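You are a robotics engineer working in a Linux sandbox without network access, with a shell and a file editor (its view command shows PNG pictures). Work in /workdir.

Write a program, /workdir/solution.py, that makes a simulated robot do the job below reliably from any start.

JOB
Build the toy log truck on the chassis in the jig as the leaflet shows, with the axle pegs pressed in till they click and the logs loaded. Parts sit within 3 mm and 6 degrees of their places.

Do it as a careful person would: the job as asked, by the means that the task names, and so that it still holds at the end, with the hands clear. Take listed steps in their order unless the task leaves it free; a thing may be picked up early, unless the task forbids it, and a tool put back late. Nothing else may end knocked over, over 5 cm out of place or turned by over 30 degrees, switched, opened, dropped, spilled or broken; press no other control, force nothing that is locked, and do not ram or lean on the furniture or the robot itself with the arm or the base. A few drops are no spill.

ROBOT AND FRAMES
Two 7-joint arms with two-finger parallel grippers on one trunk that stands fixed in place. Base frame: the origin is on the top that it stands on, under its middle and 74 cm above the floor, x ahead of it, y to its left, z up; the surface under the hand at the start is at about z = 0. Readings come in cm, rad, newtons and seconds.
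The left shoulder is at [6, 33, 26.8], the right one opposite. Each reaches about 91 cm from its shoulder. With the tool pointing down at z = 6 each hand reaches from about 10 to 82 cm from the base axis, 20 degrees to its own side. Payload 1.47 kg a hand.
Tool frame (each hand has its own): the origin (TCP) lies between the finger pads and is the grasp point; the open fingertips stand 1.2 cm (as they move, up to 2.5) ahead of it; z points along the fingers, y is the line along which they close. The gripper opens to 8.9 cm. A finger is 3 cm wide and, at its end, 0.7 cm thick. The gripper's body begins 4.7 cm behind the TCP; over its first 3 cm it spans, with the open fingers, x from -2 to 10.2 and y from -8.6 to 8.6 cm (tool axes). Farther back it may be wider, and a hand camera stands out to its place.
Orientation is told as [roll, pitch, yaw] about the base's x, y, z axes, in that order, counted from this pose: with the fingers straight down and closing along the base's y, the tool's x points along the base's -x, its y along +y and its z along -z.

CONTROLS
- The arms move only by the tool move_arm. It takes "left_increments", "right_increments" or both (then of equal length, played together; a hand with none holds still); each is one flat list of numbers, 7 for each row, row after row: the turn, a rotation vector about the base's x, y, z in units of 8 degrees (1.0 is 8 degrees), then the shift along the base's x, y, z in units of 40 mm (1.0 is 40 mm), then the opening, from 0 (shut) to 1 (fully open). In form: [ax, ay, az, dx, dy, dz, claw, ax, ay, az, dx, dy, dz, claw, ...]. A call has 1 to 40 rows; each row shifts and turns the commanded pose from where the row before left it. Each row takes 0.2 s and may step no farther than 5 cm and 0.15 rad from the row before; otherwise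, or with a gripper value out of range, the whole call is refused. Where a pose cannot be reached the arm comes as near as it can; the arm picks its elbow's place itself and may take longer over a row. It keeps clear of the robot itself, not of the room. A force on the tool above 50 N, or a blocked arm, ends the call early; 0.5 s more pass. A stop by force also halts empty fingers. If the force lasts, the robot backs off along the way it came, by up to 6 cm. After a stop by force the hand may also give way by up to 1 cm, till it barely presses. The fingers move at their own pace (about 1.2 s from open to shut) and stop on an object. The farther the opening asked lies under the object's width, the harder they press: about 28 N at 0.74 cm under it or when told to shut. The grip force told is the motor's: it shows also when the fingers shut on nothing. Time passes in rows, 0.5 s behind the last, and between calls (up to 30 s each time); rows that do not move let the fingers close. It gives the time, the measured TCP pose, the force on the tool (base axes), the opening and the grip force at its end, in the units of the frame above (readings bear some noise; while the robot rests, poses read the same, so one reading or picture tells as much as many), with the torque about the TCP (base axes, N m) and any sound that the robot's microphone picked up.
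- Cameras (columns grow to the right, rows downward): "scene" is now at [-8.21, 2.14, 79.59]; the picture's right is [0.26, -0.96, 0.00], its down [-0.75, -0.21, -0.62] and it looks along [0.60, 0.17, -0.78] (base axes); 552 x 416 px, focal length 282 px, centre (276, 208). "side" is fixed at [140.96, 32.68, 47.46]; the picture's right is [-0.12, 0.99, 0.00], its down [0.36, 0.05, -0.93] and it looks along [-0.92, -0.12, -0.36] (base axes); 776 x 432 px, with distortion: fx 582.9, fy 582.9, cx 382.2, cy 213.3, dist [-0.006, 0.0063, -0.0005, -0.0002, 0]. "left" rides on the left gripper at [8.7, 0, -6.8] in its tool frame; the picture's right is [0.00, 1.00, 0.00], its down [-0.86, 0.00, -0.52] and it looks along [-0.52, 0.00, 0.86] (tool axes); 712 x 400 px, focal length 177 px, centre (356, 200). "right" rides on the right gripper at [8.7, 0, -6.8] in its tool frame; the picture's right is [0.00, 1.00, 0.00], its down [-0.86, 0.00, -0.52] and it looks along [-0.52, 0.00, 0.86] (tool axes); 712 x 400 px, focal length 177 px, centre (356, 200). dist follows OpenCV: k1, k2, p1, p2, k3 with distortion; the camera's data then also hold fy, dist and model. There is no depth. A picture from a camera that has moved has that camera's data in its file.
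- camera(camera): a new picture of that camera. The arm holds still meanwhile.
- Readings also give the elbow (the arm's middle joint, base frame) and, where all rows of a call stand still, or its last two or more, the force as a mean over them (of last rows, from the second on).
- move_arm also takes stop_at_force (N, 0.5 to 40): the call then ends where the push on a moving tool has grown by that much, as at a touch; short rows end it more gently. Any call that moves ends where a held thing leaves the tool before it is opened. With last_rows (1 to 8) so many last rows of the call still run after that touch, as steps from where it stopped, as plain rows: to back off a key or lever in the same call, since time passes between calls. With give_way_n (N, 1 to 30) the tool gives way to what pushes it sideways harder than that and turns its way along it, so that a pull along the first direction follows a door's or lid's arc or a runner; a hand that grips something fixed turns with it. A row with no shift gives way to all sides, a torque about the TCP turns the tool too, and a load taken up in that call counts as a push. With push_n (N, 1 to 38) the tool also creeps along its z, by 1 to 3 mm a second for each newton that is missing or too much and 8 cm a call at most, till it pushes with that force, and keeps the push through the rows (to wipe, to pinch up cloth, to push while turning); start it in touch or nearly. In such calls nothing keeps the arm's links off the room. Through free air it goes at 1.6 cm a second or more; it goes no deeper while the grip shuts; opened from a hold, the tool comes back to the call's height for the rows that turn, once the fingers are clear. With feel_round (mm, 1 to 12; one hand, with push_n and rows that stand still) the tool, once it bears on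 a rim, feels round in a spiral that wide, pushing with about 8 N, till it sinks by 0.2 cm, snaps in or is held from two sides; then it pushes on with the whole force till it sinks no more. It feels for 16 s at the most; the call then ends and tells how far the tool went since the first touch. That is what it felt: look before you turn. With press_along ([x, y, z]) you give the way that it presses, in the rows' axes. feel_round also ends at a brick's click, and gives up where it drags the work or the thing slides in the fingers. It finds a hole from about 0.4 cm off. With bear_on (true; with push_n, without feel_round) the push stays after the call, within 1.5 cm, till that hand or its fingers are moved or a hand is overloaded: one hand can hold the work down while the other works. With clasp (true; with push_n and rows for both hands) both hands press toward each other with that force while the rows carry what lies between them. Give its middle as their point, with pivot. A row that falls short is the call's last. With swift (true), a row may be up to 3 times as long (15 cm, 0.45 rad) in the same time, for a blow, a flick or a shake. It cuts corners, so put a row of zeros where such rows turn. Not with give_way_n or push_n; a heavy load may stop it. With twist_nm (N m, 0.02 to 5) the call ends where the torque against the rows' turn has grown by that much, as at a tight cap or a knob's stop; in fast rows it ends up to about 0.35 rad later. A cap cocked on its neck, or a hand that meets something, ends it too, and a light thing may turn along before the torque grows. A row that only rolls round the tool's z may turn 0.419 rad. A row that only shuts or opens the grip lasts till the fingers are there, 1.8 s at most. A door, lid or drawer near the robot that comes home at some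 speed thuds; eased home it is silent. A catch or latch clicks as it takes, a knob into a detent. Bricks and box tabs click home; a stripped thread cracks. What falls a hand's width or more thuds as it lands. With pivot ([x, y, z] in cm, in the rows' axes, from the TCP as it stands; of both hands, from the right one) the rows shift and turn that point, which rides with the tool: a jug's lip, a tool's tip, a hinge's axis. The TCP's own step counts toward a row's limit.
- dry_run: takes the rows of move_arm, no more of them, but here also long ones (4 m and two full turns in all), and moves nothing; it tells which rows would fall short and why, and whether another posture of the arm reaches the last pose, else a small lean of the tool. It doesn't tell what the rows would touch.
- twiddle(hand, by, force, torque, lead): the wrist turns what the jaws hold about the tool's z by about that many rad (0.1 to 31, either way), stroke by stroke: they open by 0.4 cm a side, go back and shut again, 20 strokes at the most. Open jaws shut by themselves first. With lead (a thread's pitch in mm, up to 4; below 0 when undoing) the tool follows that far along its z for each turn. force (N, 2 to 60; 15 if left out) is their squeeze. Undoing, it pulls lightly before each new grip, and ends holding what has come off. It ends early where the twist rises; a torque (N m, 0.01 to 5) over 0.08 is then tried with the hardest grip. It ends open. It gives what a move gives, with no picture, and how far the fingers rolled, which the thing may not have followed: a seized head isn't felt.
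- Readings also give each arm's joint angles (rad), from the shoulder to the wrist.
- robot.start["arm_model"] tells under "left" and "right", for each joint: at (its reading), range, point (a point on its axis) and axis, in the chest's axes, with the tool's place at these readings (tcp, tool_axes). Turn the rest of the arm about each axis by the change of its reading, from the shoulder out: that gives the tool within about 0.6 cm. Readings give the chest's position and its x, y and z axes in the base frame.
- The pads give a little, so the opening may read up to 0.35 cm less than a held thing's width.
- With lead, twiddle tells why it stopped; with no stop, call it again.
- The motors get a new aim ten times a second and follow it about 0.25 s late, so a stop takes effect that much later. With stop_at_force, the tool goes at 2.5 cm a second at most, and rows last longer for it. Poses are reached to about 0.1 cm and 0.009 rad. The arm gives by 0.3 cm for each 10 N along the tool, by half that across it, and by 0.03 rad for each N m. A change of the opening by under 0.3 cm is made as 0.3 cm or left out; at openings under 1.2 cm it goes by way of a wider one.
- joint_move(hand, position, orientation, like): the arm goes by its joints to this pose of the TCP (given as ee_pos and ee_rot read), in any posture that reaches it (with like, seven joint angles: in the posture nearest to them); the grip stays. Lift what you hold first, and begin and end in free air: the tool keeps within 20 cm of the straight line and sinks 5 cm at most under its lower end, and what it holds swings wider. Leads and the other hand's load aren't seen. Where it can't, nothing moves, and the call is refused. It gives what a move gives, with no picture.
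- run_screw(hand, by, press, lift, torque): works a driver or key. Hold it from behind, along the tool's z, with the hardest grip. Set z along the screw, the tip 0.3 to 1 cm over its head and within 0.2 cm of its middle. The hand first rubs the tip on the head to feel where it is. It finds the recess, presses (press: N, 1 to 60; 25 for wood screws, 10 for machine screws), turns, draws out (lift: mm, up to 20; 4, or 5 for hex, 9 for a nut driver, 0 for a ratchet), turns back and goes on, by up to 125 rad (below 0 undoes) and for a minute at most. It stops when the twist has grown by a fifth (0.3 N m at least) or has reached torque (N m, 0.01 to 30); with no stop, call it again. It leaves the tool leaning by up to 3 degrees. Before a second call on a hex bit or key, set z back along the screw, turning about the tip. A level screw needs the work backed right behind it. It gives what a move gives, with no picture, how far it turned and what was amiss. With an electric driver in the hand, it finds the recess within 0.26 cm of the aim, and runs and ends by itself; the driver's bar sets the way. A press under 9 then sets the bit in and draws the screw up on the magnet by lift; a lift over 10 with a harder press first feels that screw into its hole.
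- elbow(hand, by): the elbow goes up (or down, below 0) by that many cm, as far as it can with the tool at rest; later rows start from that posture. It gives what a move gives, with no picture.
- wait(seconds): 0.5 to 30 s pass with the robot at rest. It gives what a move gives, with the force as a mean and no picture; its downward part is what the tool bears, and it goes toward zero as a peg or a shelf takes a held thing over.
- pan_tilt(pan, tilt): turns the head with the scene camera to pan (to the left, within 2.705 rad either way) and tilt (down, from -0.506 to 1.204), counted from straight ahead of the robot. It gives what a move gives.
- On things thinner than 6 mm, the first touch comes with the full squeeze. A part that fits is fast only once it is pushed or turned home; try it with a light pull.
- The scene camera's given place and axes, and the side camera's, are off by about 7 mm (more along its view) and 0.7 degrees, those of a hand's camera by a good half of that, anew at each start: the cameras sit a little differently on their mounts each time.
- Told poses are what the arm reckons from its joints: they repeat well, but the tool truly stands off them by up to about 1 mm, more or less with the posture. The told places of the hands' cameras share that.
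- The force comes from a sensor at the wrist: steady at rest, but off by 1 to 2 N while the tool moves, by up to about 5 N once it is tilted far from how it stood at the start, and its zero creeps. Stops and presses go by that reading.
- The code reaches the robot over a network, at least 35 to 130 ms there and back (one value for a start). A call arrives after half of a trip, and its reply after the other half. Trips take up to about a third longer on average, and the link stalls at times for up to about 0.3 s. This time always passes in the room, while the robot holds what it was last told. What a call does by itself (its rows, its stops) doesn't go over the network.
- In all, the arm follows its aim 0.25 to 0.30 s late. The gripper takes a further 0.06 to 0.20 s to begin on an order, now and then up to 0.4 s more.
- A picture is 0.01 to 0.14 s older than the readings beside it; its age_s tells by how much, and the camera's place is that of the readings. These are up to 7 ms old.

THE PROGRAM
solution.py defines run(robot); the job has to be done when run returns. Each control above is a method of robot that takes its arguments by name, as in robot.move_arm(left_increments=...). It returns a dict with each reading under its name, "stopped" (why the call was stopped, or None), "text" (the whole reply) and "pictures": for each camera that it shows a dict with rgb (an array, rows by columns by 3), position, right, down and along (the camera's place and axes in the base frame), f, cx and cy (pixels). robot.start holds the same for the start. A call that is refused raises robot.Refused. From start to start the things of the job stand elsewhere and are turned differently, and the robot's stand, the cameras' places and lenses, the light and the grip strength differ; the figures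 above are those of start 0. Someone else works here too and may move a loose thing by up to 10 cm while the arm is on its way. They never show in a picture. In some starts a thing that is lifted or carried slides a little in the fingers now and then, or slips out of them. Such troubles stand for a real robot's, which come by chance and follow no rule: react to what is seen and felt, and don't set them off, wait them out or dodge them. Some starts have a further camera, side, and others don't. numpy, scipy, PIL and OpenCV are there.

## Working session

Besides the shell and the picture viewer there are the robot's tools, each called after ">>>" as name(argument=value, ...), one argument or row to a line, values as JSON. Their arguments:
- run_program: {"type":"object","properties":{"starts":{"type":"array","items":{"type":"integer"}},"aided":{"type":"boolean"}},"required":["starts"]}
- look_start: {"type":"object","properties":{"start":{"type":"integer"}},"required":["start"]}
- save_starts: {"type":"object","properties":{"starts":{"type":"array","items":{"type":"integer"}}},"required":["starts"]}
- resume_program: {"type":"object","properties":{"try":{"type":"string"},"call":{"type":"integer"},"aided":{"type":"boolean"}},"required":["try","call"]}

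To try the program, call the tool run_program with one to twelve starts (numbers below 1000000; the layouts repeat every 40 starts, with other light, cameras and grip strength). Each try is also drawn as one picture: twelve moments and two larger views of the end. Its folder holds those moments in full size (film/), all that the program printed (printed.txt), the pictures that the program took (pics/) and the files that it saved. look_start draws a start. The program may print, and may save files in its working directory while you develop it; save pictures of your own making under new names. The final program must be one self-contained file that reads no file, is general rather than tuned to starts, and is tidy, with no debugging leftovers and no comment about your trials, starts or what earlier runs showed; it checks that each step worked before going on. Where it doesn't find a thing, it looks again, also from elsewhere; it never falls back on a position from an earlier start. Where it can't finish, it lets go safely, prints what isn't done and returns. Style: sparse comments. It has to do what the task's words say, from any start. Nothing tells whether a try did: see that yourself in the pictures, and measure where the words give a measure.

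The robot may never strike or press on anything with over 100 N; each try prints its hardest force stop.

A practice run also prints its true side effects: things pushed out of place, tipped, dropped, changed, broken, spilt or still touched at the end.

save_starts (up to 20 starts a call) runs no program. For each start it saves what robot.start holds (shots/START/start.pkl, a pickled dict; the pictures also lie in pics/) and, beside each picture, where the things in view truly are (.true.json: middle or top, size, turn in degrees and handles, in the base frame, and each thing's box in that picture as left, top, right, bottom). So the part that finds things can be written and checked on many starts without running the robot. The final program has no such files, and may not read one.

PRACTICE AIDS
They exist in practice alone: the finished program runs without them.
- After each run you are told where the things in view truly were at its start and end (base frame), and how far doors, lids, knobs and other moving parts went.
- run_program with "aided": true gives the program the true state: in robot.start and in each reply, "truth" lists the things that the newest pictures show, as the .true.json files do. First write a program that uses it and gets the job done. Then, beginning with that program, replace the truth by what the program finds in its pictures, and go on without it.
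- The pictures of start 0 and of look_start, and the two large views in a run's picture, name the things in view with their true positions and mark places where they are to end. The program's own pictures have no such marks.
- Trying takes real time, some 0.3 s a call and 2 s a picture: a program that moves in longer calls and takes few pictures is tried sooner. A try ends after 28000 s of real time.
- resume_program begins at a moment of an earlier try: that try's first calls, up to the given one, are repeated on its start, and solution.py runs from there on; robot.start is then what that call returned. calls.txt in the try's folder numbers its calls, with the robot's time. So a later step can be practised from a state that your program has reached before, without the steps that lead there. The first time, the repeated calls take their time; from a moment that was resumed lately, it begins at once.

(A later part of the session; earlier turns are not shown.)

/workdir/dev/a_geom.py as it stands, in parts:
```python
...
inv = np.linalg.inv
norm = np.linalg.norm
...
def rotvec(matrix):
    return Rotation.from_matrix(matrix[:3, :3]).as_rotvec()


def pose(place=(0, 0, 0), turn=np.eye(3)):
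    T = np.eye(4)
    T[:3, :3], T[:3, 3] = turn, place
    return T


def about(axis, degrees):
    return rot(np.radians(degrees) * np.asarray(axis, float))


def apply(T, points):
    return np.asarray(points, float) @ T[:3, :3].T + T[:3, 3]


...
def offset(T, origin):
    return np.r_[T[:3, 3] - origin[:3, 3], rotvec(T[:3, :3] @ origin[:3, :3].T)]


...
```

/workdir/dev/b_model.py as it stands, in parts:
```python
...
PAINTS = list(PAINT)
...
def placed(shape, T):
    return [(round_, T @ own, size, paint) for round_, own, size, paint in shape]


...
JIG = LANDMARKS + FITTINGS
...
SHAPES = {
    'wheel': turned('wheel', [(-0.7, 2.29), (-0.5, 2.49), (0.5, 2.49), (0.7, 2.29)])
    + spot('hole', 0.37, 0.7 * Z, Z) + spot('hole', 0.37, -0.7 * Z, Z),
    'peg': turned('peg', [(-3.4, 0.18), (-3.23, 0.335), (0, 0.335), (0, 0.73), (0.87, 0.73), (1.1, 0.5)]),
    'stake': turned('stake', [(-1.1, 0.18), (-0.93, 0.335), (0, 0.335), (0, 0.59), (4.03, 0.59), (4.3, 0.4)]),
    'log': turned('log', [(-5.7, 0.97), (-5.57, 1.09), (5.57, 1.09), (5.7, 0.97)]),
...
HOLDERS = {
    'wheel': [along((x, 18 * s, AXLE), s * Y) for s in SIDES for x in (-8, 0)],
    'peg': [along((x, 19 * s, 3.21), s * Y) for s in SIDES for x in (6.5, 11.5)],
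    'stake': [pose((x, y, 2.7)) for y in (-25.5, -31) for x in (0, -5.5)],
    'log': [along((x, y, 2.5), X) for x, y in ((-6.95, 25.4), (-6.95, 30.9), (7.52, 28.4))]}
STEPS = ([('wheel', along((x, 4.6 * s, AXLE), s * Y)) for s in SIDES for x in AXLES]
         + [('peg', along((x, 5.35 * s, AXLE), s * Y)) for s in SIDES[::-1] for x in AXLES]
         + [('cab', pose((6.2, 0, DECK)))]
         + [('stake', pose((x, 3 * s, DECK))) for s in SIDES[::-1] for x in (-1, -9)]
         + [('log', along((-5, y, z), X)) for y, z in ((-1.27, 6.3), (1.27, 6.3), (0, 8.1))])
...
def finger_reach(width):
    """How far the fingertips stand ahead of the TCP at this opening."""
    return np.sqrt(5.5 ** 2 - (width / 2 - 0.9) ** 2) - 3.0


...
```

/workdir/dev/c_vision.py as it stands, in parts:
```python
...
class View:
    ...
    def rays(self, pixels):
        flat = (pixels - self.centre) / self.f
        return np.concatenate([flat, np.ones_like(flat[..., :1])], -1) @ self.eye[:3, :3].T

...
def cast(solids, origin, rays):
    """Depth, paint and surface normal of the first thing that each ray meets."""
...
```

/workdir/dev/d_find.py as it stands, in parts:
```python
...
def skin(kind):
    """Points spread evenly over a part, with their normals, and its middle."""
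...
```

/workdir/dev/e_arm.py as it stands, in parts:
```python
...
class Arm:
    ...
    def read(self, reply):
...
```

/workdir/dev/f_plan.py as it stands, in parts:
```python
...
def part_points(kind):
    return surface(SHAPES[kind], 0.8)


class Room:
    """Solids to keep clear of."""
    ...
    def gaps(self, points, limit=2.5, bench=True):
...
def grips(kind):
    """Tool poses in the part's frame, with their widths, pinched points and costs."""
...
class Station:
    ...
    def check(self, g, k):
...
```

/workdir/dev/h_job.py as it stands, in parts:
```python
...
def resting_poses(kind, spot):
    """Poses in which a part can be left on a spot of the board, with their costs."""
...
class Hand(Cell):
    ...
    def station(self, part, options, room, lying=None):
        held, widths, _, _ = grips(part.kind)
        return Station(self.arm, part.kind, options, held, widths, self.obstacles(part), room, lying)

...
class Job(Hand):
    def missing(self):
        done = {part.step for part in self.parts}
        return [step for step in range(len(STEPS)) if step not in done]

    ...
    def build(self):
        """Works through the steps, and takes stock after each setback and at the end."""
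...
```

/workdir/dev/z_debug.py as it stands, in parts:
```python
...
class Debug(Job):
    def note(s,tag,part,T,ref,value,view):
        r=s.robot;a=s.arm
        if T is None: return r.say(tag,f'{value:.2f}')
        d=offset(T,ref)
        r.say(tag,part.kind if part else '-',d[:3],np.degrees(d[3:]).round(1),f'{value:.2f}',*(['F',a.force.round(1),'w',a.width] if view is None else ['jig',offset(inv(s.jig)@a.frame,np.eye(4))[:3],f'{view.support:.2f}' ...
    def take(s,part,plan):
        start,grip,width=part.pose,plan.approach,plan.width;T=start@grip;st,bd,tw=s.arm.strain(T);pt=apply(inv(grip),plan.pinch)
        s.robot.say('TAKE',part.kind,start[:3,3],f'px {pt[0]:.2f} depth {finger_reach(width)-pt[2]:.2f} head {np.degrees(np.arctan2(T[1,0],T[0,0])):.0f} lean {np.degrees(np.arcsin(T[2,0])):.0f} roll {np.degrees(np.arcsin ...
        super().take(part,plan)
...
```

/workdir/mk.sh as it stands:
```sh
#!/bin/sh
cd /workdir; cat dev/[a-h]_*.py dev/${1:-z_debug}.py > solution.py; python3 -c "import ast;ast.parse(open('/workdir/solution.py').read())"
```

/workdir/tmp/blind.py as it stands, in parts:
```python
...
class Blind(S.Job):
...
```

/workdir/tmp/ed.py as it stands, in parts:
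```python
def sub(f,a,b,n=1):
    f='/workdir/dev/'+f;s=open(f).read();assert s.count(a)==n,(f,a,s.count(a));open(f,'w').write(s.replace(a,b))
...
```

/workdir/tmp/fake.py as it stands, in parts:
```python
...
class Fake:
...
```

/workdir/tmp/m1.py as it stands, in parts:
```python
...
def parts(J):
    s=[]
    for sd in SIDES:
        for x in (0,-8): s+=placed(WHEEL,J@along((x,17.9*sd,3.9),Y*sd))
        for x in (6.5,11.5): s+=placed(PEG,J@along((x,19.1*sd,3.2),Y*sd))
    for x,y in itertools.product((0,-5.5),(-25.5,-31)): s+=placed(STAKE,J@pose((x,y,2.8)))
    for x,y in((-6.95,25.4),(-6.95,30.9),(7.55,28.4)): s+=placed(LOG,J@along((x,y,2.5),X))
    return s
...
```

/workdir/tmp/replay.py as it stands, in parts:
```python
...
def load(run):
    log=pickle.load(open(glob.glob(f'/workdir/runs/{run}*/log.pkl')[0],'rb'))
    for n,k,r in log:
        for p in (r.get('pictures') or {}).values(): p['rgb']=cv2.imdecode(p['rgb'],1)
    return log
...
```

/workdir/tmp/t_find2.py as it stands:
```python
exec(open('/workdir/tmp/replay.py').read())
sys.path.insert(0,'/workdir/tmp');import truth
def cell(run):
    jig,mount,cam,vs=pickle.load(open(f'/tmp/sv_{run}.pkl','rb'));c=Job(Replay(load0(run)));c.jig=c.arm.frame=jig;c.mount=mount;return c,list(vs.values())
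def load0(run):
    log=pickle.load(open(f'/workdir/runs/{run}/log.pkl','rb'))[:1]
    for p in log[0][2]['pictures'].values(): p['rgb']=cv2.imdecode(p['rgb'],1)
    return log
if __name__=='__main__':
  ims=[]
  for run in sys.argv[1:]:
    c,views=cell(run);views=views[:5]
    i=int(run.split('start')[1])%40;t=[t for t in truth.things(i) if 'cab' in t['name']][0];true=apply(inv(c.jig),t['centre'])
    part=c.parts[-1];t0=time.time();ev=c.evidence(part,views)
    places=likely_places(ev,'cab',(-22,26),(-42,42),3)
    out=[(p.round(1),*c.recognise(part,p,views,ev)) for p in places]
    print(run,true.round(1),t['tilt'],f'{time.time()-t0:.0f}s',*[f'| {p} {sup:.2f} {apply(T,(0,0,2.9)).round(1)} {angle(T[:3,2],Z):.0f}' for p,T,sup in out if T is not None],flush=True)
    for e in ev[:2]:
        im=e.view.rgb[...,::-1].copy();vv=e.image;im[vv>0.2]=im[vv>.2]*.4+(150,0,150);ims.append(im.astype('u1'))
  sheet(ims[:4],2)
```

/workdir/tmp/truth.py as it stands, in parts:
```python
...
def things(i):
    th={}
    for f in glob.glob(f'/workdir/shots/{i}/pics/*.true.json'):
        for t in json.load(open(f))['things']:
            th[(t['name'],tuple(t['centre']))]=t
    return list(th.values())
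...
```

```bash
cd /workdir; cat tmp/ev.sh; echo; cat tmp/blind.py; echo ------; cat tmp/fake.py | head -150
```

```text
#!/bin/sh
# events of a batch: tmp/ev.sh 008
for d in /workdir/runs/$1_start*; do echo "== $(basename $d) inserts: $(grep ' insert ' $d/notes.txt | sed 's/.* insert \(.\)[a-z]* .*\] \([-0-9.]*\) F.*/\1\2/' | awk '{v=substr($0,2)+0; if (v>=0.27) printf "%s ",$0}') $(grep real $d/notes.txt | cut -c1-22)"
grep -E "SLID|SETBACK|STOP|REFUSED|slid|Traceback|Error|TEXT|found|aside" $d/notes.txt | grep -v "heard: snap" | grep -vE "${2:-zzzz}" | sed 's/ jig \[.*//; s/  */ /g; s/(the readings.*//' | cut -c1-130 | awk '{k=$3$4$5$6$7; if (k!=p) print; p=k}' | head -${3:-14}; done

"""picture-free run of the job logic: python3 tmp/blind.py LAYOUTS"""
import sys,io,contextlib,time;sys.path.insert(0,'/workdir/tmp')
from fake import *
class V: support=1
class Blind(S.Job):
    def survey(s,p):
        s.jig=s.arm.frame=s.robot.J;s.surveyed=True;s.arm.swing(pose((2,4,33),hand_axes(-90,25)));s.out=[];return s.overview()
    def look(s):
        v=V();v.tool=s.arm.pose;return v
    def true(s,part): return inv(s.jig)@s.robot.parts[s.parts.index(part)][1]
    def see(s,part,T,*a,**k):
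        L=s.true(part)
        if part.kind!='cab': L=pose(L[:3,3],turn_onto(T[:3,2],L[:3,2]*np.sign(L[:3,2]@T[:3,2]))@T[:3,:3])
        return L,1
    def check_load(s): return False
    def is_there(s,p,v): return near(p.kind,s.true(p),p.pose,.3,6)
    def find(s,part,views):
        part.pose=s.true(part);n=len(s.look_at(part.middle));s.out+=[f'views{n}']*(n<3);return True
    def take(s,part,plan):
        start,grip,width=part.pose,plan.approach,plan.width;T=start@grip;st,bd,tw=s.arm.strain(T)
        if part.kind=='cab': s.out.append(f'cab@{len(STEPS)-len(s.missing())}(c{plan.cost:.0f}{"A"*(plan.room>2)} l{angle(T[:3,2],-Z):.0f} s{st:.2f})')
        s.out+=[f'{part.kind}{plan.cost:.0f}']*int(part.kind!='cab' and plan.cost>9)
        if os.environ.get('V'): print(part.kind,start[:3,3].round(1),f'c{plan.cost:.1f} head {np.degrees(np.arctan2(T[1,0],T[0,0])):.0f} lean {np.degrees(np.arcsin(T[2,0])):.0f} st {st:.2f} bd {bd:.2f} tw {tw:.1f} ->',plan.end[:3,3].round(1),plan.end[:3,0].round(1),np.round(s.arm.strain(plan.end@plan.grip),2),file=sys.stderr)
        super().take(part,plan)
    def note(s,tag,*a):
        if tag.startswith('SETBACK'): s.out.append(tag)
for i in map(int,sys.argv[1:]):
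    hits={}
    def hook(f):
        T=inv(f.J)@f.T['left']
        if T[2,3]>22 or not job.surveyed: return
        st,bd,tw=job.arm.strain(T)
        if st>.99 or abs(tw)>2.9 or st<.215 or bd<-.05: hits.setdefault(f'strain{job.missing()[0]}',f'{st:.2f},{bd:.2f},{tw:.1f},{T[:3,3].round()}')
        if f.w['left']<.1: return
        others=[p for p in f.parts if not(f.held and p is f.held[0]) and norm(p[1][:3,3]-f.T['left'][:3,3])>(8 if p[0]=='cab' and job.missing()[:1]==[8] else 5)]
        room=Room(JIG+[x for k,P in others for x in placed(SHAPES[k],inv(f.J)@P)])
        if room.spare([(p,-.05) for p,_ in hand_points(round(f.w['left'],1))],[T],0)<0: hits.setdefault(f'hit{(job.missing()+[16])[0]}',f'{T[:3,3].round(1)},{f.w["left"]:.1f}')
    f=Fake(i,hook);job=Blind(f);t=time.time()
    with contextlib.redirect_stdout(io.StringIO()): job.build();job.finish()
    print(i,job.missing(),f'{f.t:.0f}s',*job.out,*[k+':'+v for k,v in hits.items()],flush=True)
------
"""kinematic stand-in robot: python3 tmp/fake.py LAYOUT"""
import sys,os,pickle
sys.path.insert(0,'/workdir/tmp');import truth
import importlib.util
spec=importlib.util.spec_from_file_location('sol','/workdir/solution.py');S=importlib.util.module_from_spec(spec);spec.loader.exec_module(S)
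globals().update({k:v for k,v in vars(S).items() if not k.startswith('__')})
NOM=pose((8.64,0,-6.86),Rotation.from_matrix(np.array([[0,-.8557,-.5174],[1,0,0],[0,-.5174,.8557]])).as_matrix())
def cab_pose(i):
    t=[t for t in truth.things(i) if 'cab' in t['name']][0]
    d=np.array(t['centre'])-truth.origin(i)-4*truth.U;out=truth.U if d@truth.U-14.5>-(d@truth.V)-35 else -truth.V
    R=about(np.cross(Z,out),t['tilt'])@about(Z,t['yaw']-90)
    return pose(np.array(t['centre'])-2.9*R[:,2],R),t
class Fake:
    class Refused(Exception): pass
    def __init__(s,i,hook=None):
        s.start=pickle.load(open(f'/workdir/shots/{i}/start.pkl','rb'));s.hook=hook;s.heard=None;s.n=0
        s.J=pose(truth.origin(i)+4*truth.U,about(Z,45));s.t=0
        s.T={h:pose(s.start[h+'_ee_pos'],Rotation.from_euler('xyz',s.start[h+'_ee_rot']).as_matrix()@DOWN) for h in('left','right')}
        s.w={'left':8.87,'right':8.87};s.held=None;s.f=0
        s.parts=[[k,s.J@T] for k in HOLDERS for T in HOLDERS[k]]+[['cab',cab_pose(i)[0]]]
        s.M=pose((.3,.14,-.5),rot([.006,0,.006]));s.start['truth']=truth.things(i)
    def reply(s,stop=None):
        r={'stopped':stop,'text':'','t':s.t,'heard':s.heard};s.heard=None
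        for h,T in s.T.items():
            r.update({h+'_ee_pos':T[:3,3].round(2).tolist(),h+'_ee_rot':Rotation.from_matrix(T[:3,:3]@DOWN).as_euler('xyz').round(3).tolist(),h+'_force':[0,0,0],h+'_joint angles':[0,0,0,1,0,1,0],h+'_width':s.w[h],h+'_grasp_force':28 if s.held else 0})
        return r
    def wait(s,seconds): s.t+=seconds;return s.reply()
    def dry_run(s,**k): return {'text':'fake'}
    def pan_tilt(s,**k): return s.reply()
    def joint_move(s,hand,position,orientation,like=None):
        s.T[hand]=pose(position,Rotation.from_euler('xyz',orientation).as_matrix()@DOWN);s.t+=4;return s.reply()
    def move_arm(s,left_increments=None,right_increments=None,stop_at_force=None):
        h='left' if left_increments else 'right';rows=np.reshape(left_increments or right_increments,(-1,7));s.t+=.65
        assert len(rows)<=40
        for r in rows:
            assert norm(r[3:6])*4<=5 and norm(r[:3])*np.radians(8)<=.15 and 0<=r[6]<=1,r
            s.t+=max(.2,norm(r[3:6])*4/2.5 if stop_at_force else 0)
            s.T[h]=T=nudged(s.T[h],np.r_[r[3:6]*4,r[:3]*np.radians(8)]);w=r[6]*8.88
            if h!='left': continue
            if abs(w-s.w[h])>.3 and not r[:6].any(): s.t+=1
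            if s.held and w>s.w[h]:
                p=s.held[0];s.held=None;L=inv(s.J)@p[1];low=apply(L,part_points(p[0]))[:,2].min()
                if low<1.4: L=shifted(L,(1.4-low)*Z)
                for kind,g in STEPS:
                    if kind==p[0]!='peg' and near(kind,L,g,1.5 if kind=='log' else .5,4) and abs(L[1,3]-g[1,3])<.3: L=shifted(L,(g-L)[:3,3]*(0 if kind=='log' else 1,1,1))
                p[1]=s.J@L
            if not s.held and w<s.w[h]:
                for p in s.parts:
                    for pt,cl,wd,_ in PINCHES[p[0]]:
                        q=apply(inv(T)@p[1],pt)
                        if not s.held and w<wd<s.w[h]+.01 and abs(q[0])<1.5 and abs(q[1])<1.6 and -1<q[2]<finger_reach(wd) and (p[0]!='cab' or abs((p[1][:3,:3]@cl)@T[:3,1])>.8):
                            if p[0]=='cab':
                                c=p[1][:3,:3]@cl;P=pose(apply(p[1],pt));p[1]=P@pose(turn=turn_onto(c*np.sign(c@T[:3,1]),T[:3,1]))@inv(P)@p[1]
                            s.held=(p,inv(T)@p[1]);s.w[h]=wd
            if s.held: s.held[0][1]=T@s.held[1]
            else: s.w[h]=w
            if not s.held and s.w[h]<.1:
                for p in s.parts:
                    for kind,g in STEPS[4:8]:
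                        g=s.J@g;q=apply(inv(g),T[:3,3]);o=standing_out(p[1],g)
                        if p[0]=='peg' and o<3 and T[2,3]<6 and abs(np.hypot(q[0],q[1])-1.1)<.5 and 0<q[2]-2.4<o+.2:
                            p[1]=shifted(g,max(q[2]-2.6,-.1)*g[:3,2])
                            if q[2]-2.6<-.05<o: s.heard='snap'
            if s.hook:
                stop=s.hook(s)
                if stop: return s.reply(stop)
        return s.reply()
    def camera(s,camera):
        E=s.T[camera]@NOM;pic=dict(position=E[:3,3],right=E[:3,0],down=E[:3,1],along=E[:3,2],f=176.6,cx=356,cy=200,rgb=np.zeros((400,712,3),'u1'))
        v=View(pic,s.M);px=np.stack(np.meshgrid(np.arange(712.),np.arange(400.)),-1).reshape(-1,2)
        sol=placed(JIG,s.J)+placed(gripper(s.w[camera]),s.T[camera])+[x for k,T in s.parts for x in placed(SHAPES[k],T)]
        d,p,n=cast(sol,v.eye[:3,3],v.rays(px))
        pic['rgb']=cv2.GaussianBlur(looks(p,n).reshape(400,712,3),None,.7).astype('u1')
        return {'pictures':{camera:pic},'stopped':None,'text':''}
if __name__=='__main__':
    d='/tmp/fake/'+sys.argv[1];os.makedirs(d,exist_ok=True);os.chdir(d);S.run(Fake(int(sys.argv[1])))
```

```bash
cd /workdir && export OMP_NUM_THREADS=1 OPENBLAS_NUM_THREADS=1 && ./mk.sh && (timeout 560 python3 tmp/t_find2.py 008_start40 008_start47 008_start68 > tmp/find2.out 2>&1 &) ; timeout 560 python3 tmp/fake.py 0 2>&1 | tail -5; cat tmp/find2.out; tail -5 /tmp/fake/0/notes.txt
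```

```text
Setback: the cab is not where it was
Setback: the cab is not where it was
Setback: the cab is not where it was
Setback: the cab is not where it was
Not in place: 1 x peg, 4 x stake, 3 x log, 1 x cab
008_start40 [ 17.6 -20.7   3.5] 15 16s | [ 16.7 -18.6   1.5] 0.87 [ 17.5 -20.6   3.7] 14 | [ 13.1 -17.7   6.9] 0.87 [ 17.5 -20.6   3.7] 14 | [-22.  -12.3   6. ] 0.27 [-25.2 -13.1   5.6] 61
008_start47 [17.7  1.2  2.8] 0 18s | [15.8  1.2  1.5] 0.85 [17.7  1.2  2.9] 1 | [21.2  4.8  2.4] 0.85 [17.7  1.2  2.9] 1 | [14.   0.3  7.8] 0.85 [17.7  1.2  2.9] 1
008_start68 [ 12.9 -30.9   4.1] 0 9s | [ 13.1 -30.3   1.5] 0.90 [ 12.8 -30.8   4.3] 0 | [ 11.3 -25.8   6. ] 0.90 [ 12.8 -30.8   4.3] 0 | [ 11.3 -36.6   1.5] 0.90 [ 12.8 -30.8   4.3] 0
[313 429s] TAKE cab [ 16.82 -20.69   0.79] px 0.60 depth 0.75 head -10 lean 15 roll 3 st 0.95 bend 0.92 tw -53 cost 5.6 w 4.2 room 1.6
[315 432s] pick cab [0.06 0.03 0.01] [ 0.3 -0.8 -0.5] 0.36 jig [0.01 0.   0.  ] 1.00
[315 432s] SETBACK the cab is not where it was 0.00
[318 435s] END [7, 8, 9, 10, 11, 12, 13, 14, 15] [54.05, 21.5, -0.0] [ 0.02 -0.03 45.01]
[318 435s] real 204.88284420967102
```

```bash
cd /workdir && grep -E "cab|SETBACK|JIG" /tmp/fake/0/notes.txt | cut -c1-170 | head -30; cat tmp/lib.py; cat tmp/held.py
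```

```text
[15 29s] JIG [54.05, 21.5, -0.0] [ 0.02 -0.03 45.01] mount [ 0.3   0.12 -0.5   0.29  0.    0.34] [0.98 0.98 1.   0.98 0.97] True
[22 37s] found cab [ 16.81 -20.69   0.79] [ -13.2   11.  -100.3] 0.64 jig [ 0.   -0.    0.01] 0.96
[163 214s] TAKE cab [ 16.81 -20.69   0.79] px 0.00 depth 0.75 head -10 lean 15 roll 3 st 0.96 bend 0.94 tw -52 cost 5.0 w 4.2 room 1.6
[165 217s] pick cab [ 0.01 -0.01 -0.03] [-0.3 -0.5 -0.1] 0.35 jig [ 0.01  0.   -0.  ] 1.00
[165 217s] SETBACK the cab is not where it was 0.00
[193 258s] found cab [ 16.82 -20.68   0.79] [ -13.2   11.  -100.3] 0.64 jig [0.   0.   0.01] 0.96
[193 258s] TAKE cab [ 16.82 -20.68   0.79] px 0.00 depth 0.75 head -10 lean 15 roll 3 st 0.96 bend 0.94 tw -52 cost 5.1 w 4.2 room 1.6
[195 260s] pick cab [-0.06  0.   -0.01] [-0.3  0.2 -0.2] 0.35 jig [ 0.01  0.   -0.  ] 1.00
[195 260s] SETBACK the cab is not where it was 0.00
[223 301s] found cab [ 16.82 -20.69   0.79] [ -13.2   11.  -100.3] 0.64 jig [0.   0.   0.01] 0.96
[223 301s] TAKE cab [ 16.82 -20.69   0.79] px 0.60 depth 0.75 head -10 lean 15 roll 3 st 0.95 bend 0.92 tw -53 cost 5.2 w 4.2 room 1.6
[225 303s] pick cab [0.07 0.03 0.04] [ 0.3 -0.8 -0.4] 0.36 jig [0.01 0.   0.  ] 1.00
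[225 303s] SETBACK the cab is not where it was 0.00
[253 344s] found cab [ 16.82 -20.69   0.79] [ -13.2   11.  -100.3] 0.64 jig [0.   0.   0.01] 0.96
[253 344s] TAKE cab [ 16.82 -20.69   0.79] px 0.60 depth 0.75 head -10 lean 15 roll 3 st 0.95 bend 0.92 tw -53 cost 5.5 w 4.2 room 1.6
[255 346s] pick cab [0.07 0.03 0.04] [ 0.3 -0.8 -0.4] 0.36 jig [0.01 0.   0.  ] 1.00
[255 346s] SETBACK the cab is not where it was 0.00
[283 387s] found cab [ 16.82 -20.68   0.79] [ -13.2   11.  -100.3] 0.64 jig [0.   0.   0.01] 0.96
[283 387s] TAKE cab [ 16.82 -20.68   0.79] px 0.60 depth 0.75 head -10 lean 15 roll 3 st 0.95 bend 0.92 tw -53 cost 5.4 w 4.2 room 1.6
[285 389s] pick cab [0.06 0.03 0.01] [ 0.3 -0.9 -0.5] 0.36 jig [ 0.01 -0.   -0.  ] 1.00
[285 389s] SETBACK the cab is not where it was 0.00
[313 429s] found cab [ 16.82 -20.69   0.79] [ -13.2   11.  -100.3] 0.64 jig [0.   0.   0.01] 0.96
[313 429s] TAKE cab [ 16.82 -20.69   0.79] px 0.60 depth 0.75 head -10 lean 15 roll 3 st 0.95 bend 0.92 tw -53 cost 5.6 w 4.2 room 1.6
[315 432s] pick cab [0.06 0.03 0.01] [ 0.3 -0.8 -0.5] 0.36 jig [0.01 0.   0.  ] 1.00
[315 432s] SETBACK the cab is not where it was 0.00
import sys,glob,pickle,time
for f in sorted(glob.glob('/workdir/dev/[a-h]_*.py')): exec(compile(open(f).read(),f,'exec'))
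np.set_printoptions(precision=3,suppress=True,linewidth=170)
NOM=pose((8.64,0,-6.86),np.array([[0,-.8557,-.5174],[1,0,0],[0,-.5174,.8557]]));NOM[:3,:3]=Rotation.from_matrix(NOM[:3,:3]).as_matrix()
def draw(view,es,box=None,s=3,gam=.7):
    x0,y0,x1,y1=box or (0,0,*view.size)
    im=cv2.resize(view.rgb[y0:y1,x0:x1,::-1].astype('u1'),None,fx=s,fy=s,interpolation=cv2.INTER_CUBIC)
    im=(255*(im/255.)**gam).astype('u1')
    for e in es:
        for p,n,d,w in zip(e.pixels,e.across,e.shift,e.weight):
            a=(p-[x0,y0]+.5)*s-.5;b=a+n*d*s
            if w>.1: cv2.line(im,tuple((a*16).astype(int)),tuple((b*16).astype(int)),(0,255,255),1,cv2.LINE_AA,4)
            cv2.circle(im,tuple((a*16).astype(int)),14,(0,255,0) if w>.1 else (0,0,255),-1,cv2.LINE_AA,4)
    return im
def sheet(ims,cols,name='/workdir/tmp/f.png'):
    h=max(i.shape[0] for i in ims);w=max(i.shape[1] for i in ims)
    ims=[cv2.copyMakeBorder(i,0,h-i.shape[0],0,w-i.shape[1],0) for i in ims]
    while len(ims)%cols: ims.append(ims[0]*0)
    cv2.imwrite(name,np.vstack([np.hstack(ims[k:k+cols]) for k in range(0,len(ims),cols)]))
"""collect in-hand views from logs by replaying the run's own solution: python3 tmp/held.py RUN... -> /tmp/held_RUN.pkl"""
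import sys,glob,pickle,importlib.util,os,io,contextlib,copy
exec(open('/workdir/tmp/replay.py').read())
for run in sys.argv[1:]:
    spec=importlib.util.spec_from_file_location('sol',f'/workdir/runs/{run}/solution.py');S=importlib.util.module_from_spec(spec);spec.loader.exec_module(S)
    log=load(run);r=Replay(log);out=[]
    class J(S.Job):
        def note(s,tag,part,T,ref,value,view):
            if view is not None and part is not None and tag in('held','SLID','pick','done','found'):
                d=dict(vars(view));d['rgb']=r.i
                out.append(dict(tag=tag,call=r.i,kind=part.kind,T=T,ref=ref,value=value,view=d,held=s.held,others=S.JIG+s.scenery(view,part),parts=[(p.kind,p.pose,p is part) for p in s.parts]))
    try:
        with contextlib.redirect_stdout(io.StringIO()): J(r).build()
    except End as e: print('end',e)
    print(run,r.i,len(log),len(out));pickle.dump(out,open(f'/tmp/held_{run}.pkl','wb'))
```

```bash
cd /workdir && export OMP_NUM_THREADS=1 OPENBLAS_NUM_THREADS=1 && cat > tmp/b1.py <<'E'
import sys;sys.path.insert(0,'/workdir/tmp')
from fake import *
f=Fake(0);L=inv(f.J)@f.parts[-1][1];print(L.round(2),np.degrees(rotvec(L)))
log=pickle.load(open('/tmp/fake/0/log.pkl','rb'))
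ims=[cv2.imdecode(log[i][2]['pictures']['left']['rgb'],1)[...,::-1] for i in (18,20,22,165) if log[i][0]=='camera']
cv2.imwrite('/workdir/tmp/f.png',np.vstack([np.hstack(ims[:2]),np.hstack(ims[2:4])]))
E
python3 tmp/b1.py
```

```text
[[ -0.18   0.95   0.26  16.82]
 [ -0.98  -0.19  -0.   -20.68]
 [  0.05  -0.25   0.97   0.8 ]
 [  0.     0.     0.     1.  ]] [ -13.21   10.89 -100.36]
```

View /workdir/tmp/f.png

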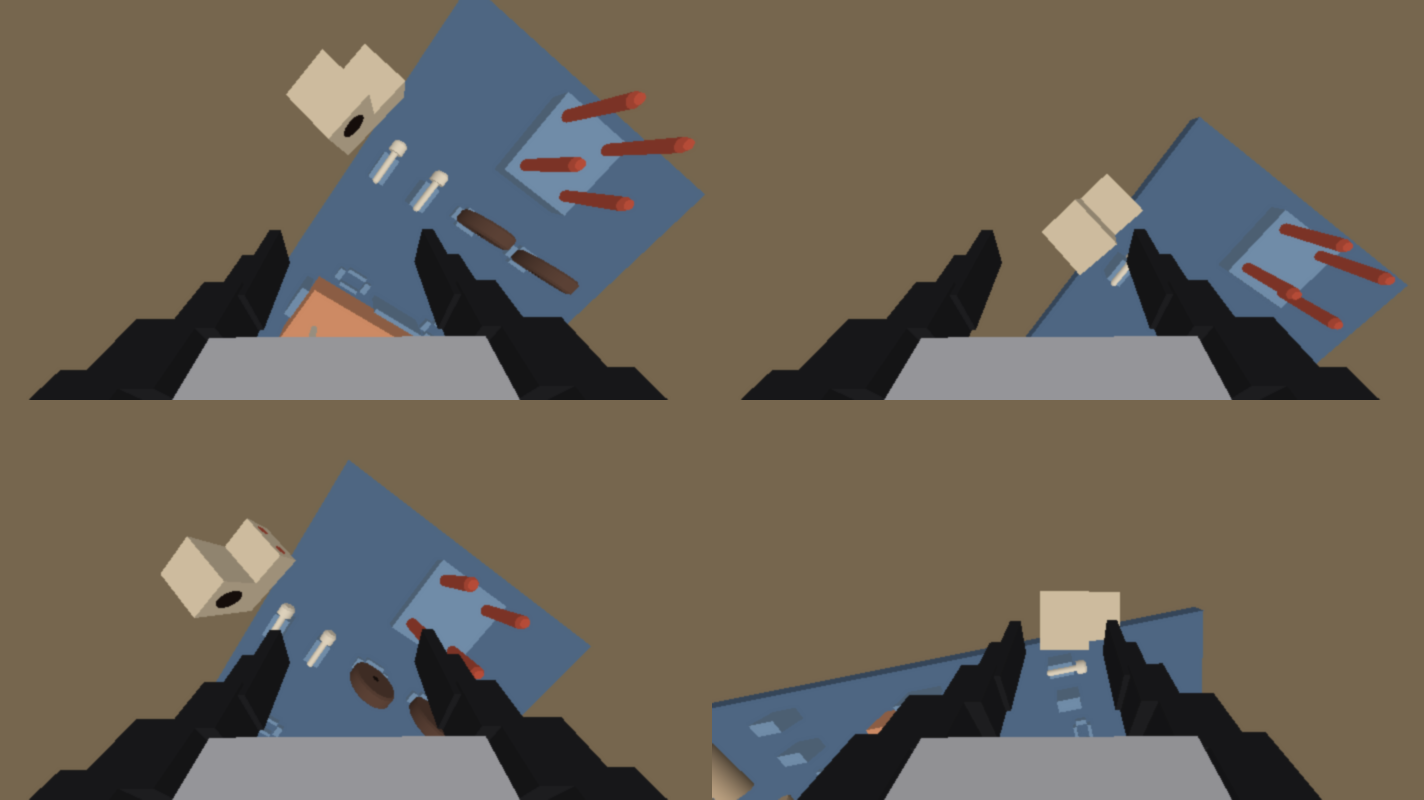

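```bash
cd /workdir && export OMP_NUM_THREADS=1 OPENBLAS_NUM_THREADS=1 && cat tmp/ed.py; python3 - <<'E'
import re
p='/workdir/tmp/fake.py';s=open(p).read()
s=s.replace("d,p,n=cast(sol,v.eye[:3,3],v.rays(px))","v.eye=inv(s.J)@v.eye;d,p,n=cast(placed(sol,inv(s.J)),v.eye[:3,3],v.rays(px))")
open(p,'w').write(s)
import sys;sys.path.insert(0,'/workdir/tmp');import truth
for t in truth.things(0): print({k:v for k,v in t.items() if k!='box'})
E
```

```text
def sub(f,a,b,n=1):
    f='/workdir/dev/'+f;s=open(f).read();assert s.count(a)==n,(f,a,s.count(a));open(f,'w').write(s.replace(a,b))
def swap(f,a,b,new):
    f='/workdir/dev/'+f;s=open(f).read();assert s.count(a)==1,(a,s.count(a));i=s.index(a);j=s.index(b,i) if b else len(s);open(f,'w').write(s[:i]+new+s[j:])
{'name': 'log truck cab', 'centre': [81.1, 19.3, 3.6], 'size': [5.0, 7.8, 5.8], 'yaw': 34.0, 'tilt': 15, 'foot_top_z': [0.0, 7.2]}
{'name': 'walnut truck wheel', 'centre': [66.8, 8.8, 3.9], 'size': [5.0, 5.0, 1.4], 'yaw': 45.0, 'tilt': 90, 'foot_top_z': [1.3, 6.5]}
{'name': 'walnut truck wheel', 'centre': [41.3, 34.2, 3.9], 'size': [5.0, 5.0, 1.4], 'yaw': 45.0, 'tilt': 90, 'foot_top_z': [1.3, 6.5]}
{'name': 'walnut truck wheel', 'centre': [61.1, 3.1, 3.9], 'size': [5.0, 5.0, 1.4], 'yaw': 45.0, 'tilt': 90, 'foot_top_z': [1.3, 6.5]}
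{'name': 'walnut truck wheel', 'centre': [35.7, 28.6, 3.9], 'size': [5.0, 5.0, 1.4], 'yaw': 45.0, 'tilt': 90, 'foot_top_z': [1.3, 6.5]}
{'name': 'red stake', 'centre': [72.1, 3.5, 4.3], 'size': [1.2, 1.2, 5.4], 'yaw': 135.0, 'tilt': 0, 'foot_top_z': [1.6, 7.0]}
{'name': 'red stake', 'centre': [68.2, -0.4, 4.3], 'size': [1.2, 1.2, 5.4], 'yaw': 135.0, 'tilt': 0, 'foot_top_z': [1.6, 7.0]}
{'name': 'red stake', 'centre': [76.0, -0.4, 4.3], 'size': [1.2, 1.2, 5.4], 'yaw': 135.0, 'tilt': 0, 'foot_top_z': [1.6, 7.0]}
{'name': 'red stake', 'centre': [72.1, -4.3, 4.3], 'size': [1.2, 1.2, 5.4], 'yaw': 135.0, 'tilt': 0, 'foot_top_z': [1.6, 7.0]}
{'name': 'oak toy log', 'centre': [31.2, 34.6, 2.5], 'size': [2.2, 2.2, 11.4], 'yaw': 135.0, 'tilt': 90, 'foot_top_z': [1.3, 3.7]}
{'name': 'oak toy log', 'centre': [27.3, 38.5, 2.5], 'size': [2.2, 2.2, 11.4], 'yaw': 135.0, 'tilt': 90, 'foot_top_z': [1.3, 3.7]}
{'name': 'oak toy log', 'centre': [39.3, 47.0, 2.5], 'size': [2.2, 2.2, 11.4], 'yaw': 135.0, 'tilt': 90, 'foot_top_z': [1.3, 3.7]}
{'name': 'headed axle peg', 'centre': [74.9, 17.0, 3.2], 'size': [1.5, 1.5, 4.5], 'yaw': -136.0, 'tilt': 90, 'foot_top_z': [2.4, 4.0]}
{'name': 'headed axle peg', 'centre': [49.6, 42.3, 3.2], 'size': [1.5, 1.5, 4.5], 'yaw': -135.0, 'tilt': 90, 'foot_top_z': [2.4, 4.0]}
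{'name': 'headed axle peg', 'centre': [71.3, 13.5, 3.2], 'size': [1.5, 1.5, 4.5], 'yaw': -136.0, 'tilt': 90, 'foot_top_z': [2.4, 4.0]}
{'name': 'headed axle peg', 'centre': [46.1, 38.8, 3.2], 'size': [1.5, 1.5, 4.5], 'yaw': -135.0, 'tilt': 90, 'foot_top_z': [2.4, 4.0]}
```

```bash
cd /workdir && export OMP_NUM_THREADS=1 OPENBLAS_NUM_THREADS=1 && python3 - <<'E'
exec(open('/workdir/tmp/ed.py').read())
sub('z_debug.py',"""        d=offset(T,ref)
""","""        d=offset(T,ref)
        if r.truth and part and view is not None:
            m=apply(T,skin(part.kind)[2]);own=[(apply(inv(s.jig),t['centre'])-m,t['tilt'],t['yaw']) for t in r.truth if part.kind in t['name'].replace('log truck','') and 'centre' in t]
            if own: e,tilt,yaw=min(own,key=lambda o:norm(o[0]));tag+=f' <{e[0]:.2f} {e[1]:.2f} {e[2]:.2f} t{tilt:.0f} y{yaw-45:.0f}>'
""")
E
./mk.sh
cat > tmp/blind2.py <<'E'
"""recovery logic test: python3 tmp/blind2.py KIND SEED0 SEED1"""
import sys;kind,a,b=sys.argv[1],int(sys.argv[2]),int(sys.argv[3]);sys.argv=sys.argv[:1]
exec(open('/workdir/tmp/blind.py').read())
for seed in range(a,b):
    dice=np.random.default_rng(seed);i=[1,3,6,8,9,12,14,25,36,15][seed%10]
    f=Fake(i);steps=[k for k,s in enumerate(STEPS) if s[0]==kind];step=dice.choice(steps)
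    job=Blind(f)
    for k in range(step):
        n=[n for n,p in enumerate(job.parts) if p.kind==STEPS[k][0] and p.step is None][0]
        job.parts[n].pose,job.parts[n].step,job.parts[n].locked=STEPS[k][1],k,STEPS[k][0]=='peg';f.parts[n][1]=f.J@STEPS[k][1]
    n=[n for n,p in enumerate(job.parts) if p.kind==kind and p.step is None][0];job.parts[n].pose=None
    room=Room([s for s in JIG if PAINTS[s[3]]!='board']+[x for m,(k,P) in enumerate(f.parts) if m!=n for x in placed(SHAPES[k],inv(f.J)@P)])
    while True:
        c=STEPS[step][1][:2,3] if dice.random()<.5 else HOLDERS.get(kind,[STEPS[step][1]])[0][:2,3]
        spot=c+dice.normal(0,7,2)
        opts=resting_poses(kind,(0,0));T=opts[dice.integers(len(opts))][0];T=pose((*spot,0),about(Z,dice.uniform(0,360)))@T
        pts=apply(T,part_points(kind))
        if room.gaps(pts,1,False).min()>.02 and pts[:,0].min()>-19.5 and pts[:,0].max()<14.4 and np.abs(pts[:,1]).max()<35: break
    f.parts[n][1]=f.J@T
    job.missing=lambda job=job,step=step:[k for k in S.Job.missing(job) if k<=step]
    t=time.time()
    with contextlib.redirect_stdout(io.StringIO()): job.build()
    print(kind,seed,step,spot.round(1),'gap',room.gaps(pts,3,False).min().round(1),'FAIL' if job.missing() else 'ok',f'{f.t:.0f}s cpu{time.time()-t:.0f}',*dict.fromkeys(job.out),flush=True)
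E
nohup sh -c 'for k in wheel stake; do python3 tmp/blind2.py $k 0 20; done' > tmp/b2a.out 2>&1 &
nohup sh -c 'for k in peg log cab; do python3 tmp/blind2.py $k 0 20; done' > tmp/b2b.out 2>&1 &
sleep 60; cat tmp/b2a.out tmp/b2b.out
```

```text
wheel 0 3 [  1.1 -11.4] gap 3.0 FAIL 158s cpu6 SETBACK there is no way to put the wheel in
wheel 1 1 [ 2.8 -0.5] gap 0.2 FAIL 159s cpu4 SETBACK there is no way to put the wheel in
wheel 2 3 [  3.7 -12.5] gap 1.4 FAIL 155s cpu6 SETBACK there is no way to put the wheel in
wheel 3 3 [7.2 9.3] gap 1.0 FAIL 157s cpu6 SETBACK there is no way to put the wheel in
wheel 4 2 [  3.6 -13.4] gap 0.7 FAIL 158s cpu5 SETBACK there is no way to put the wheel in
wheel 5 2 [-6.6  0.5] gap 0.2 FAIL 159s cpu13 SETBACK there is no way to put the wheel in
wheel 6 1 [-11.3  -5.6] gap 0.2 FAIL 185s cpu8 cab@15(c2 l0 s0.80) SETBACK there is no way to put the wheel in
wheel 7 3 [ -9.9 -24.2] gap 0.4 FAIL 182s cpu8 cab@15(c4 l15 s0.93) SETBACK there is no way to put the wheel in
peg 0 7 [11.1 -4.6] gap 0.2 FAIL 159s cpu19 SETBACK there is no way to put the peg in
peg 1 5 [2.8 9.4] gap 3.0 ok 114s cpu0
peg 2 7 [  4.2 -13.6] gap 2.0 ok 110s cpu0
peg 3 7 [ 9.5 -9.3] gap 3.0 ok 113s cpu0
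peg 4 6 [-10.6  -4.3] gap 0.1 FAIL 159s cpu21 SETBACK there is no way to put the peg in
peg 5 6 [-10.1 -10.8] gap 3.0 ok 113s cpu0
peg 6 5 [-11.3   4.4] gap 0.7 FAIL 153s cpu16 SETBACK there is no way to put the peg in
peg 7 7 [  4.6 -25.2] gap 0.9 ok 105s cpu0
```

```bash
cd /workdir && export OMP_NUM_THREADS=1 OPENBLAS_NUM_THREADS=1 && cat > tmp/b3.py <<'E'
import sys;sys.argv=sys.argv[:1]
exec(open('/workdir/tmp/blind.py').read())
np.set_printoptions(precision=2,suppress=True,linewidth=200)
f=Fake(1);job=Blind(f);job.jig=job.arm.frame=f.J
part=job.parts[0];part.pose=pose((1.1,-11.4,2.1))
held,widths,pinches,costs=grips('wheel')
def full(st):
    for g,k in zip(*np.nonzero(np.isfinite(st.cost))):
        if np.isfinite(st.cost[g,k]) and not (st.checked[g]&np.isfinite(st.cost[g])).any(): st.check(g,k)
    return np.isfinite(st.cost.min(1))
def desc(m):
    out={}
    for g in np.flatnonzero(m):
        G=held[g];pitch=round(np.degrees(np.arctan2(np.hypot(*G[:2,2]),-G[2,2])));pt=apply(inv(G),pinches[g])
        out.setdefault((pitch,int(np.sign(G[1,1]))),[]).append(f'{pt[0]:.1f}/{finger_reach(4.98)-pt[2]:.2f}')
    for k in sorted(out): print('  ',k,*out[k][:21])
t=job.station(part,[(part.pose,0)],1.6,part.pose);print('take pre');a=np.isfinite(t.cost.min(1));desc(a);print('take');desc(full(t))
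l=job.station(part,[(STEPS[0][1],0)],.8);print('put');desc(full(l))
E
python3 tmp/b3.py; cat tmp/b2a.out tmp/b2b.out | cut -c1-130 | tail -40
```

```text
take pre
   (0, -1) 0.0/0.45 -0.6/0.45 0.6/0.45 -0.9/0.45 0.9/0.45 -1.2/0.45 1.2/0.45
   (0, 1) 0.0/0.45 -0.6/0.45 0.6/0.45 -0.9/0.45 0.9/0.45 -1.2/0.45 1.2/0.45
   (15, -1) 0.9/0.45 1.2/0.45
   (15, 1) -0.9/0.45 -1.2/0.45
   (30, -1) 1.2/0.45
   (30, 1) -1.2/0.45
   (45, -1) 1.2/0.45
   (45, 1) -1.2/0.45
   (60, -1) 1.2/0.45
   (60, 1) -1.2/0.45
   (120, -1) -1.2/0.45
   (120, 1) 1.2/0.45
   (135, -1) -1.2/0.45
   (135, 1) 1.2/0.45
   (150, -1) -1.2/0.45
   (150, 1) 1.2/0.45
   (165, -1) -0.9/0.45 -1.2/0.45
   (165, 1) 0.9/0.45 1.2/0.45
   (180, -1) 0.0/0.45 -0.6/0.45 0.6/0.45 -0.9/0.45 0.9/0.45 -1.2/0.45 1.2/0.45
   (180, 1) -0.0/0.45 -0.6/0.45 0.6/0.45 -0.9/0.45 0.9/0.45 -1.2/0.45 1.2/0.45
take
   (0, -1) 0.0/0.45 -0.6/0.45 0.6/0.45 -0.9/0.45 0.9/0.45 -1.2/0.45 1.2/0.45
   (0, 1) 0.0/0.45 -0.6/0.45 0.6/0.45 -0.9/0.45 0.9/0.45 -1.2/0.45 1.2/0.45
   (15, -1) 0.9/0.45 1.2/0.45
   (15, 1) -0.9/0.45 -1.2/0.45
   (30, -1) 1.2/0.45
   (30, 1) -1.2/0.45
   (45, 1) -1.2/0.45
   (135, -1) -1.2/0.45
   (150, -1) -1.2/0.45
   (150, 1) 1.2/0.45
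   (165, -1) -0.9/0.45 -1.2/0.45
   (165, 1) 0.9/0.45 1.2/0.45
   (180, -1) 0.0/0.45 -0.6/0.45 0.6/0.45 -0.9/0.45 0.9/0.45 -1.2/0.45 1.2/0.45
   (180, 1) -0.0/0.45 -0.6/0.45 0.6/0.45 -0.9/0.45 0.9/0.45 -1.2/0.45 1.2/0.45
put
   (60, 1) -0.9/0.45 -1.2/0.45
   (75, 1) -0.9/0.45 -1.2/0.45 -1.2/0.75
   (90, -1) -0.9/0.45 -0.9/0.75 -1.2/0.45 -1.2/0.75
   (90, 1) -0.9/0.45 -0.9/0.75 -1.2/0.45 -1.2/0.75
   (105, -1) -0.9/0.45 -1.2/0.45 -1.2/0.75
   (120, -1) -0.9/0.45 -1.2/0.45
wheel 0 3 [  1.1 -11.4] gap 3.0 FAIL 158s cpu6 SETBACK there is no way to put the wheel in
wheel 1 1 [ 2.8 -0.5] gap 0.2 FAIL 159s cpu4 SETBACK there is no way to put the wheel in
wheel 2 3 [  3.7 -12.5] gap 1.4 FAIL 155s cpu6 SETBACK there is no way to put the wheel in
wheel 3 3 [7.2 9.3] gap 1.0 FAIL 157s cpu6 SETBACK there is no way to put the wheel in
wheel 4 2 [  3.6 -13.4] gap 0.7 FAIL 158s cpu5 SETBACK there is no way to put the wheel in
wheel 5 2 [-6.6  0.5] gap 0.2 FAIL 159s cpu13 SETBACK there is no way to put the wheel in
wheel 6 1 [-11.3  -5.6] gap 0.2 FAIL 185s cpu8 cab@15(c2 l0 s0.80) SETBACK there is no way to put the wheel in
wheel 7 3 [ -9.9 -24.2] gap 0.4 FAIL 182s cpu8 cab@15(c4 l15 s0.93) SETBACK there is no way to put the wheel in
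wheel 8 2 [-12.9  10.9] gap 3.0 FAIL 154s cpu4 SETBACK there is no way to put the wheel in
wheel 9 1 [-5. -0.] gap 0.2 FAIL 158s cpu4 SETBACK there is no way to put the wheel in
wheel 10 3 [-13.3 -23.7] gap 3.0 FAIL 185s cpu9 cab@15(c6A l30 s0.88) SETBACK there is no way to put the wheel in
wheel 11 0 [ 2.4 -8.2] gap 1.1 ok 124s cpu2 wheel29 wheel12
peg 0 7 [11.1 -4.6] gap 0.2 FAIL 159s cpu19 SETBACK there is no way to put the peg in
peg 1 5 [2.8 9.4] gap 3.0 ok 114s cpu0
peg 2 7 [  4.2 -13.6] gap 2.0 ok 110s cpu0
peg 3 7 [ 9.5 -9.3] gap 3.0 ok 113s cpu0
peg 4 6 [-10.6  -4.3] gap 0.1 FAIL 159s cpu21 SETBACK there is no way to put the peg in
peg 5 6 [-10.1 -10.8] gap 3.0 ok 113s cpu0
peg 6 5 [-11.3   4.4] gap 0.7 FAIL 153s cpu16 SETBACK there is no way to put the peg in
peg 7 7 [  4.6 -25.2] gap 0.9 ok 105s cpu0
peg 8 6 [ -3.  -21.5] gap 0.6 ok 132s cpu3 peg14
peg 9 5 [-5.   9.9] gap 3.0 ok 110s cpu0
```

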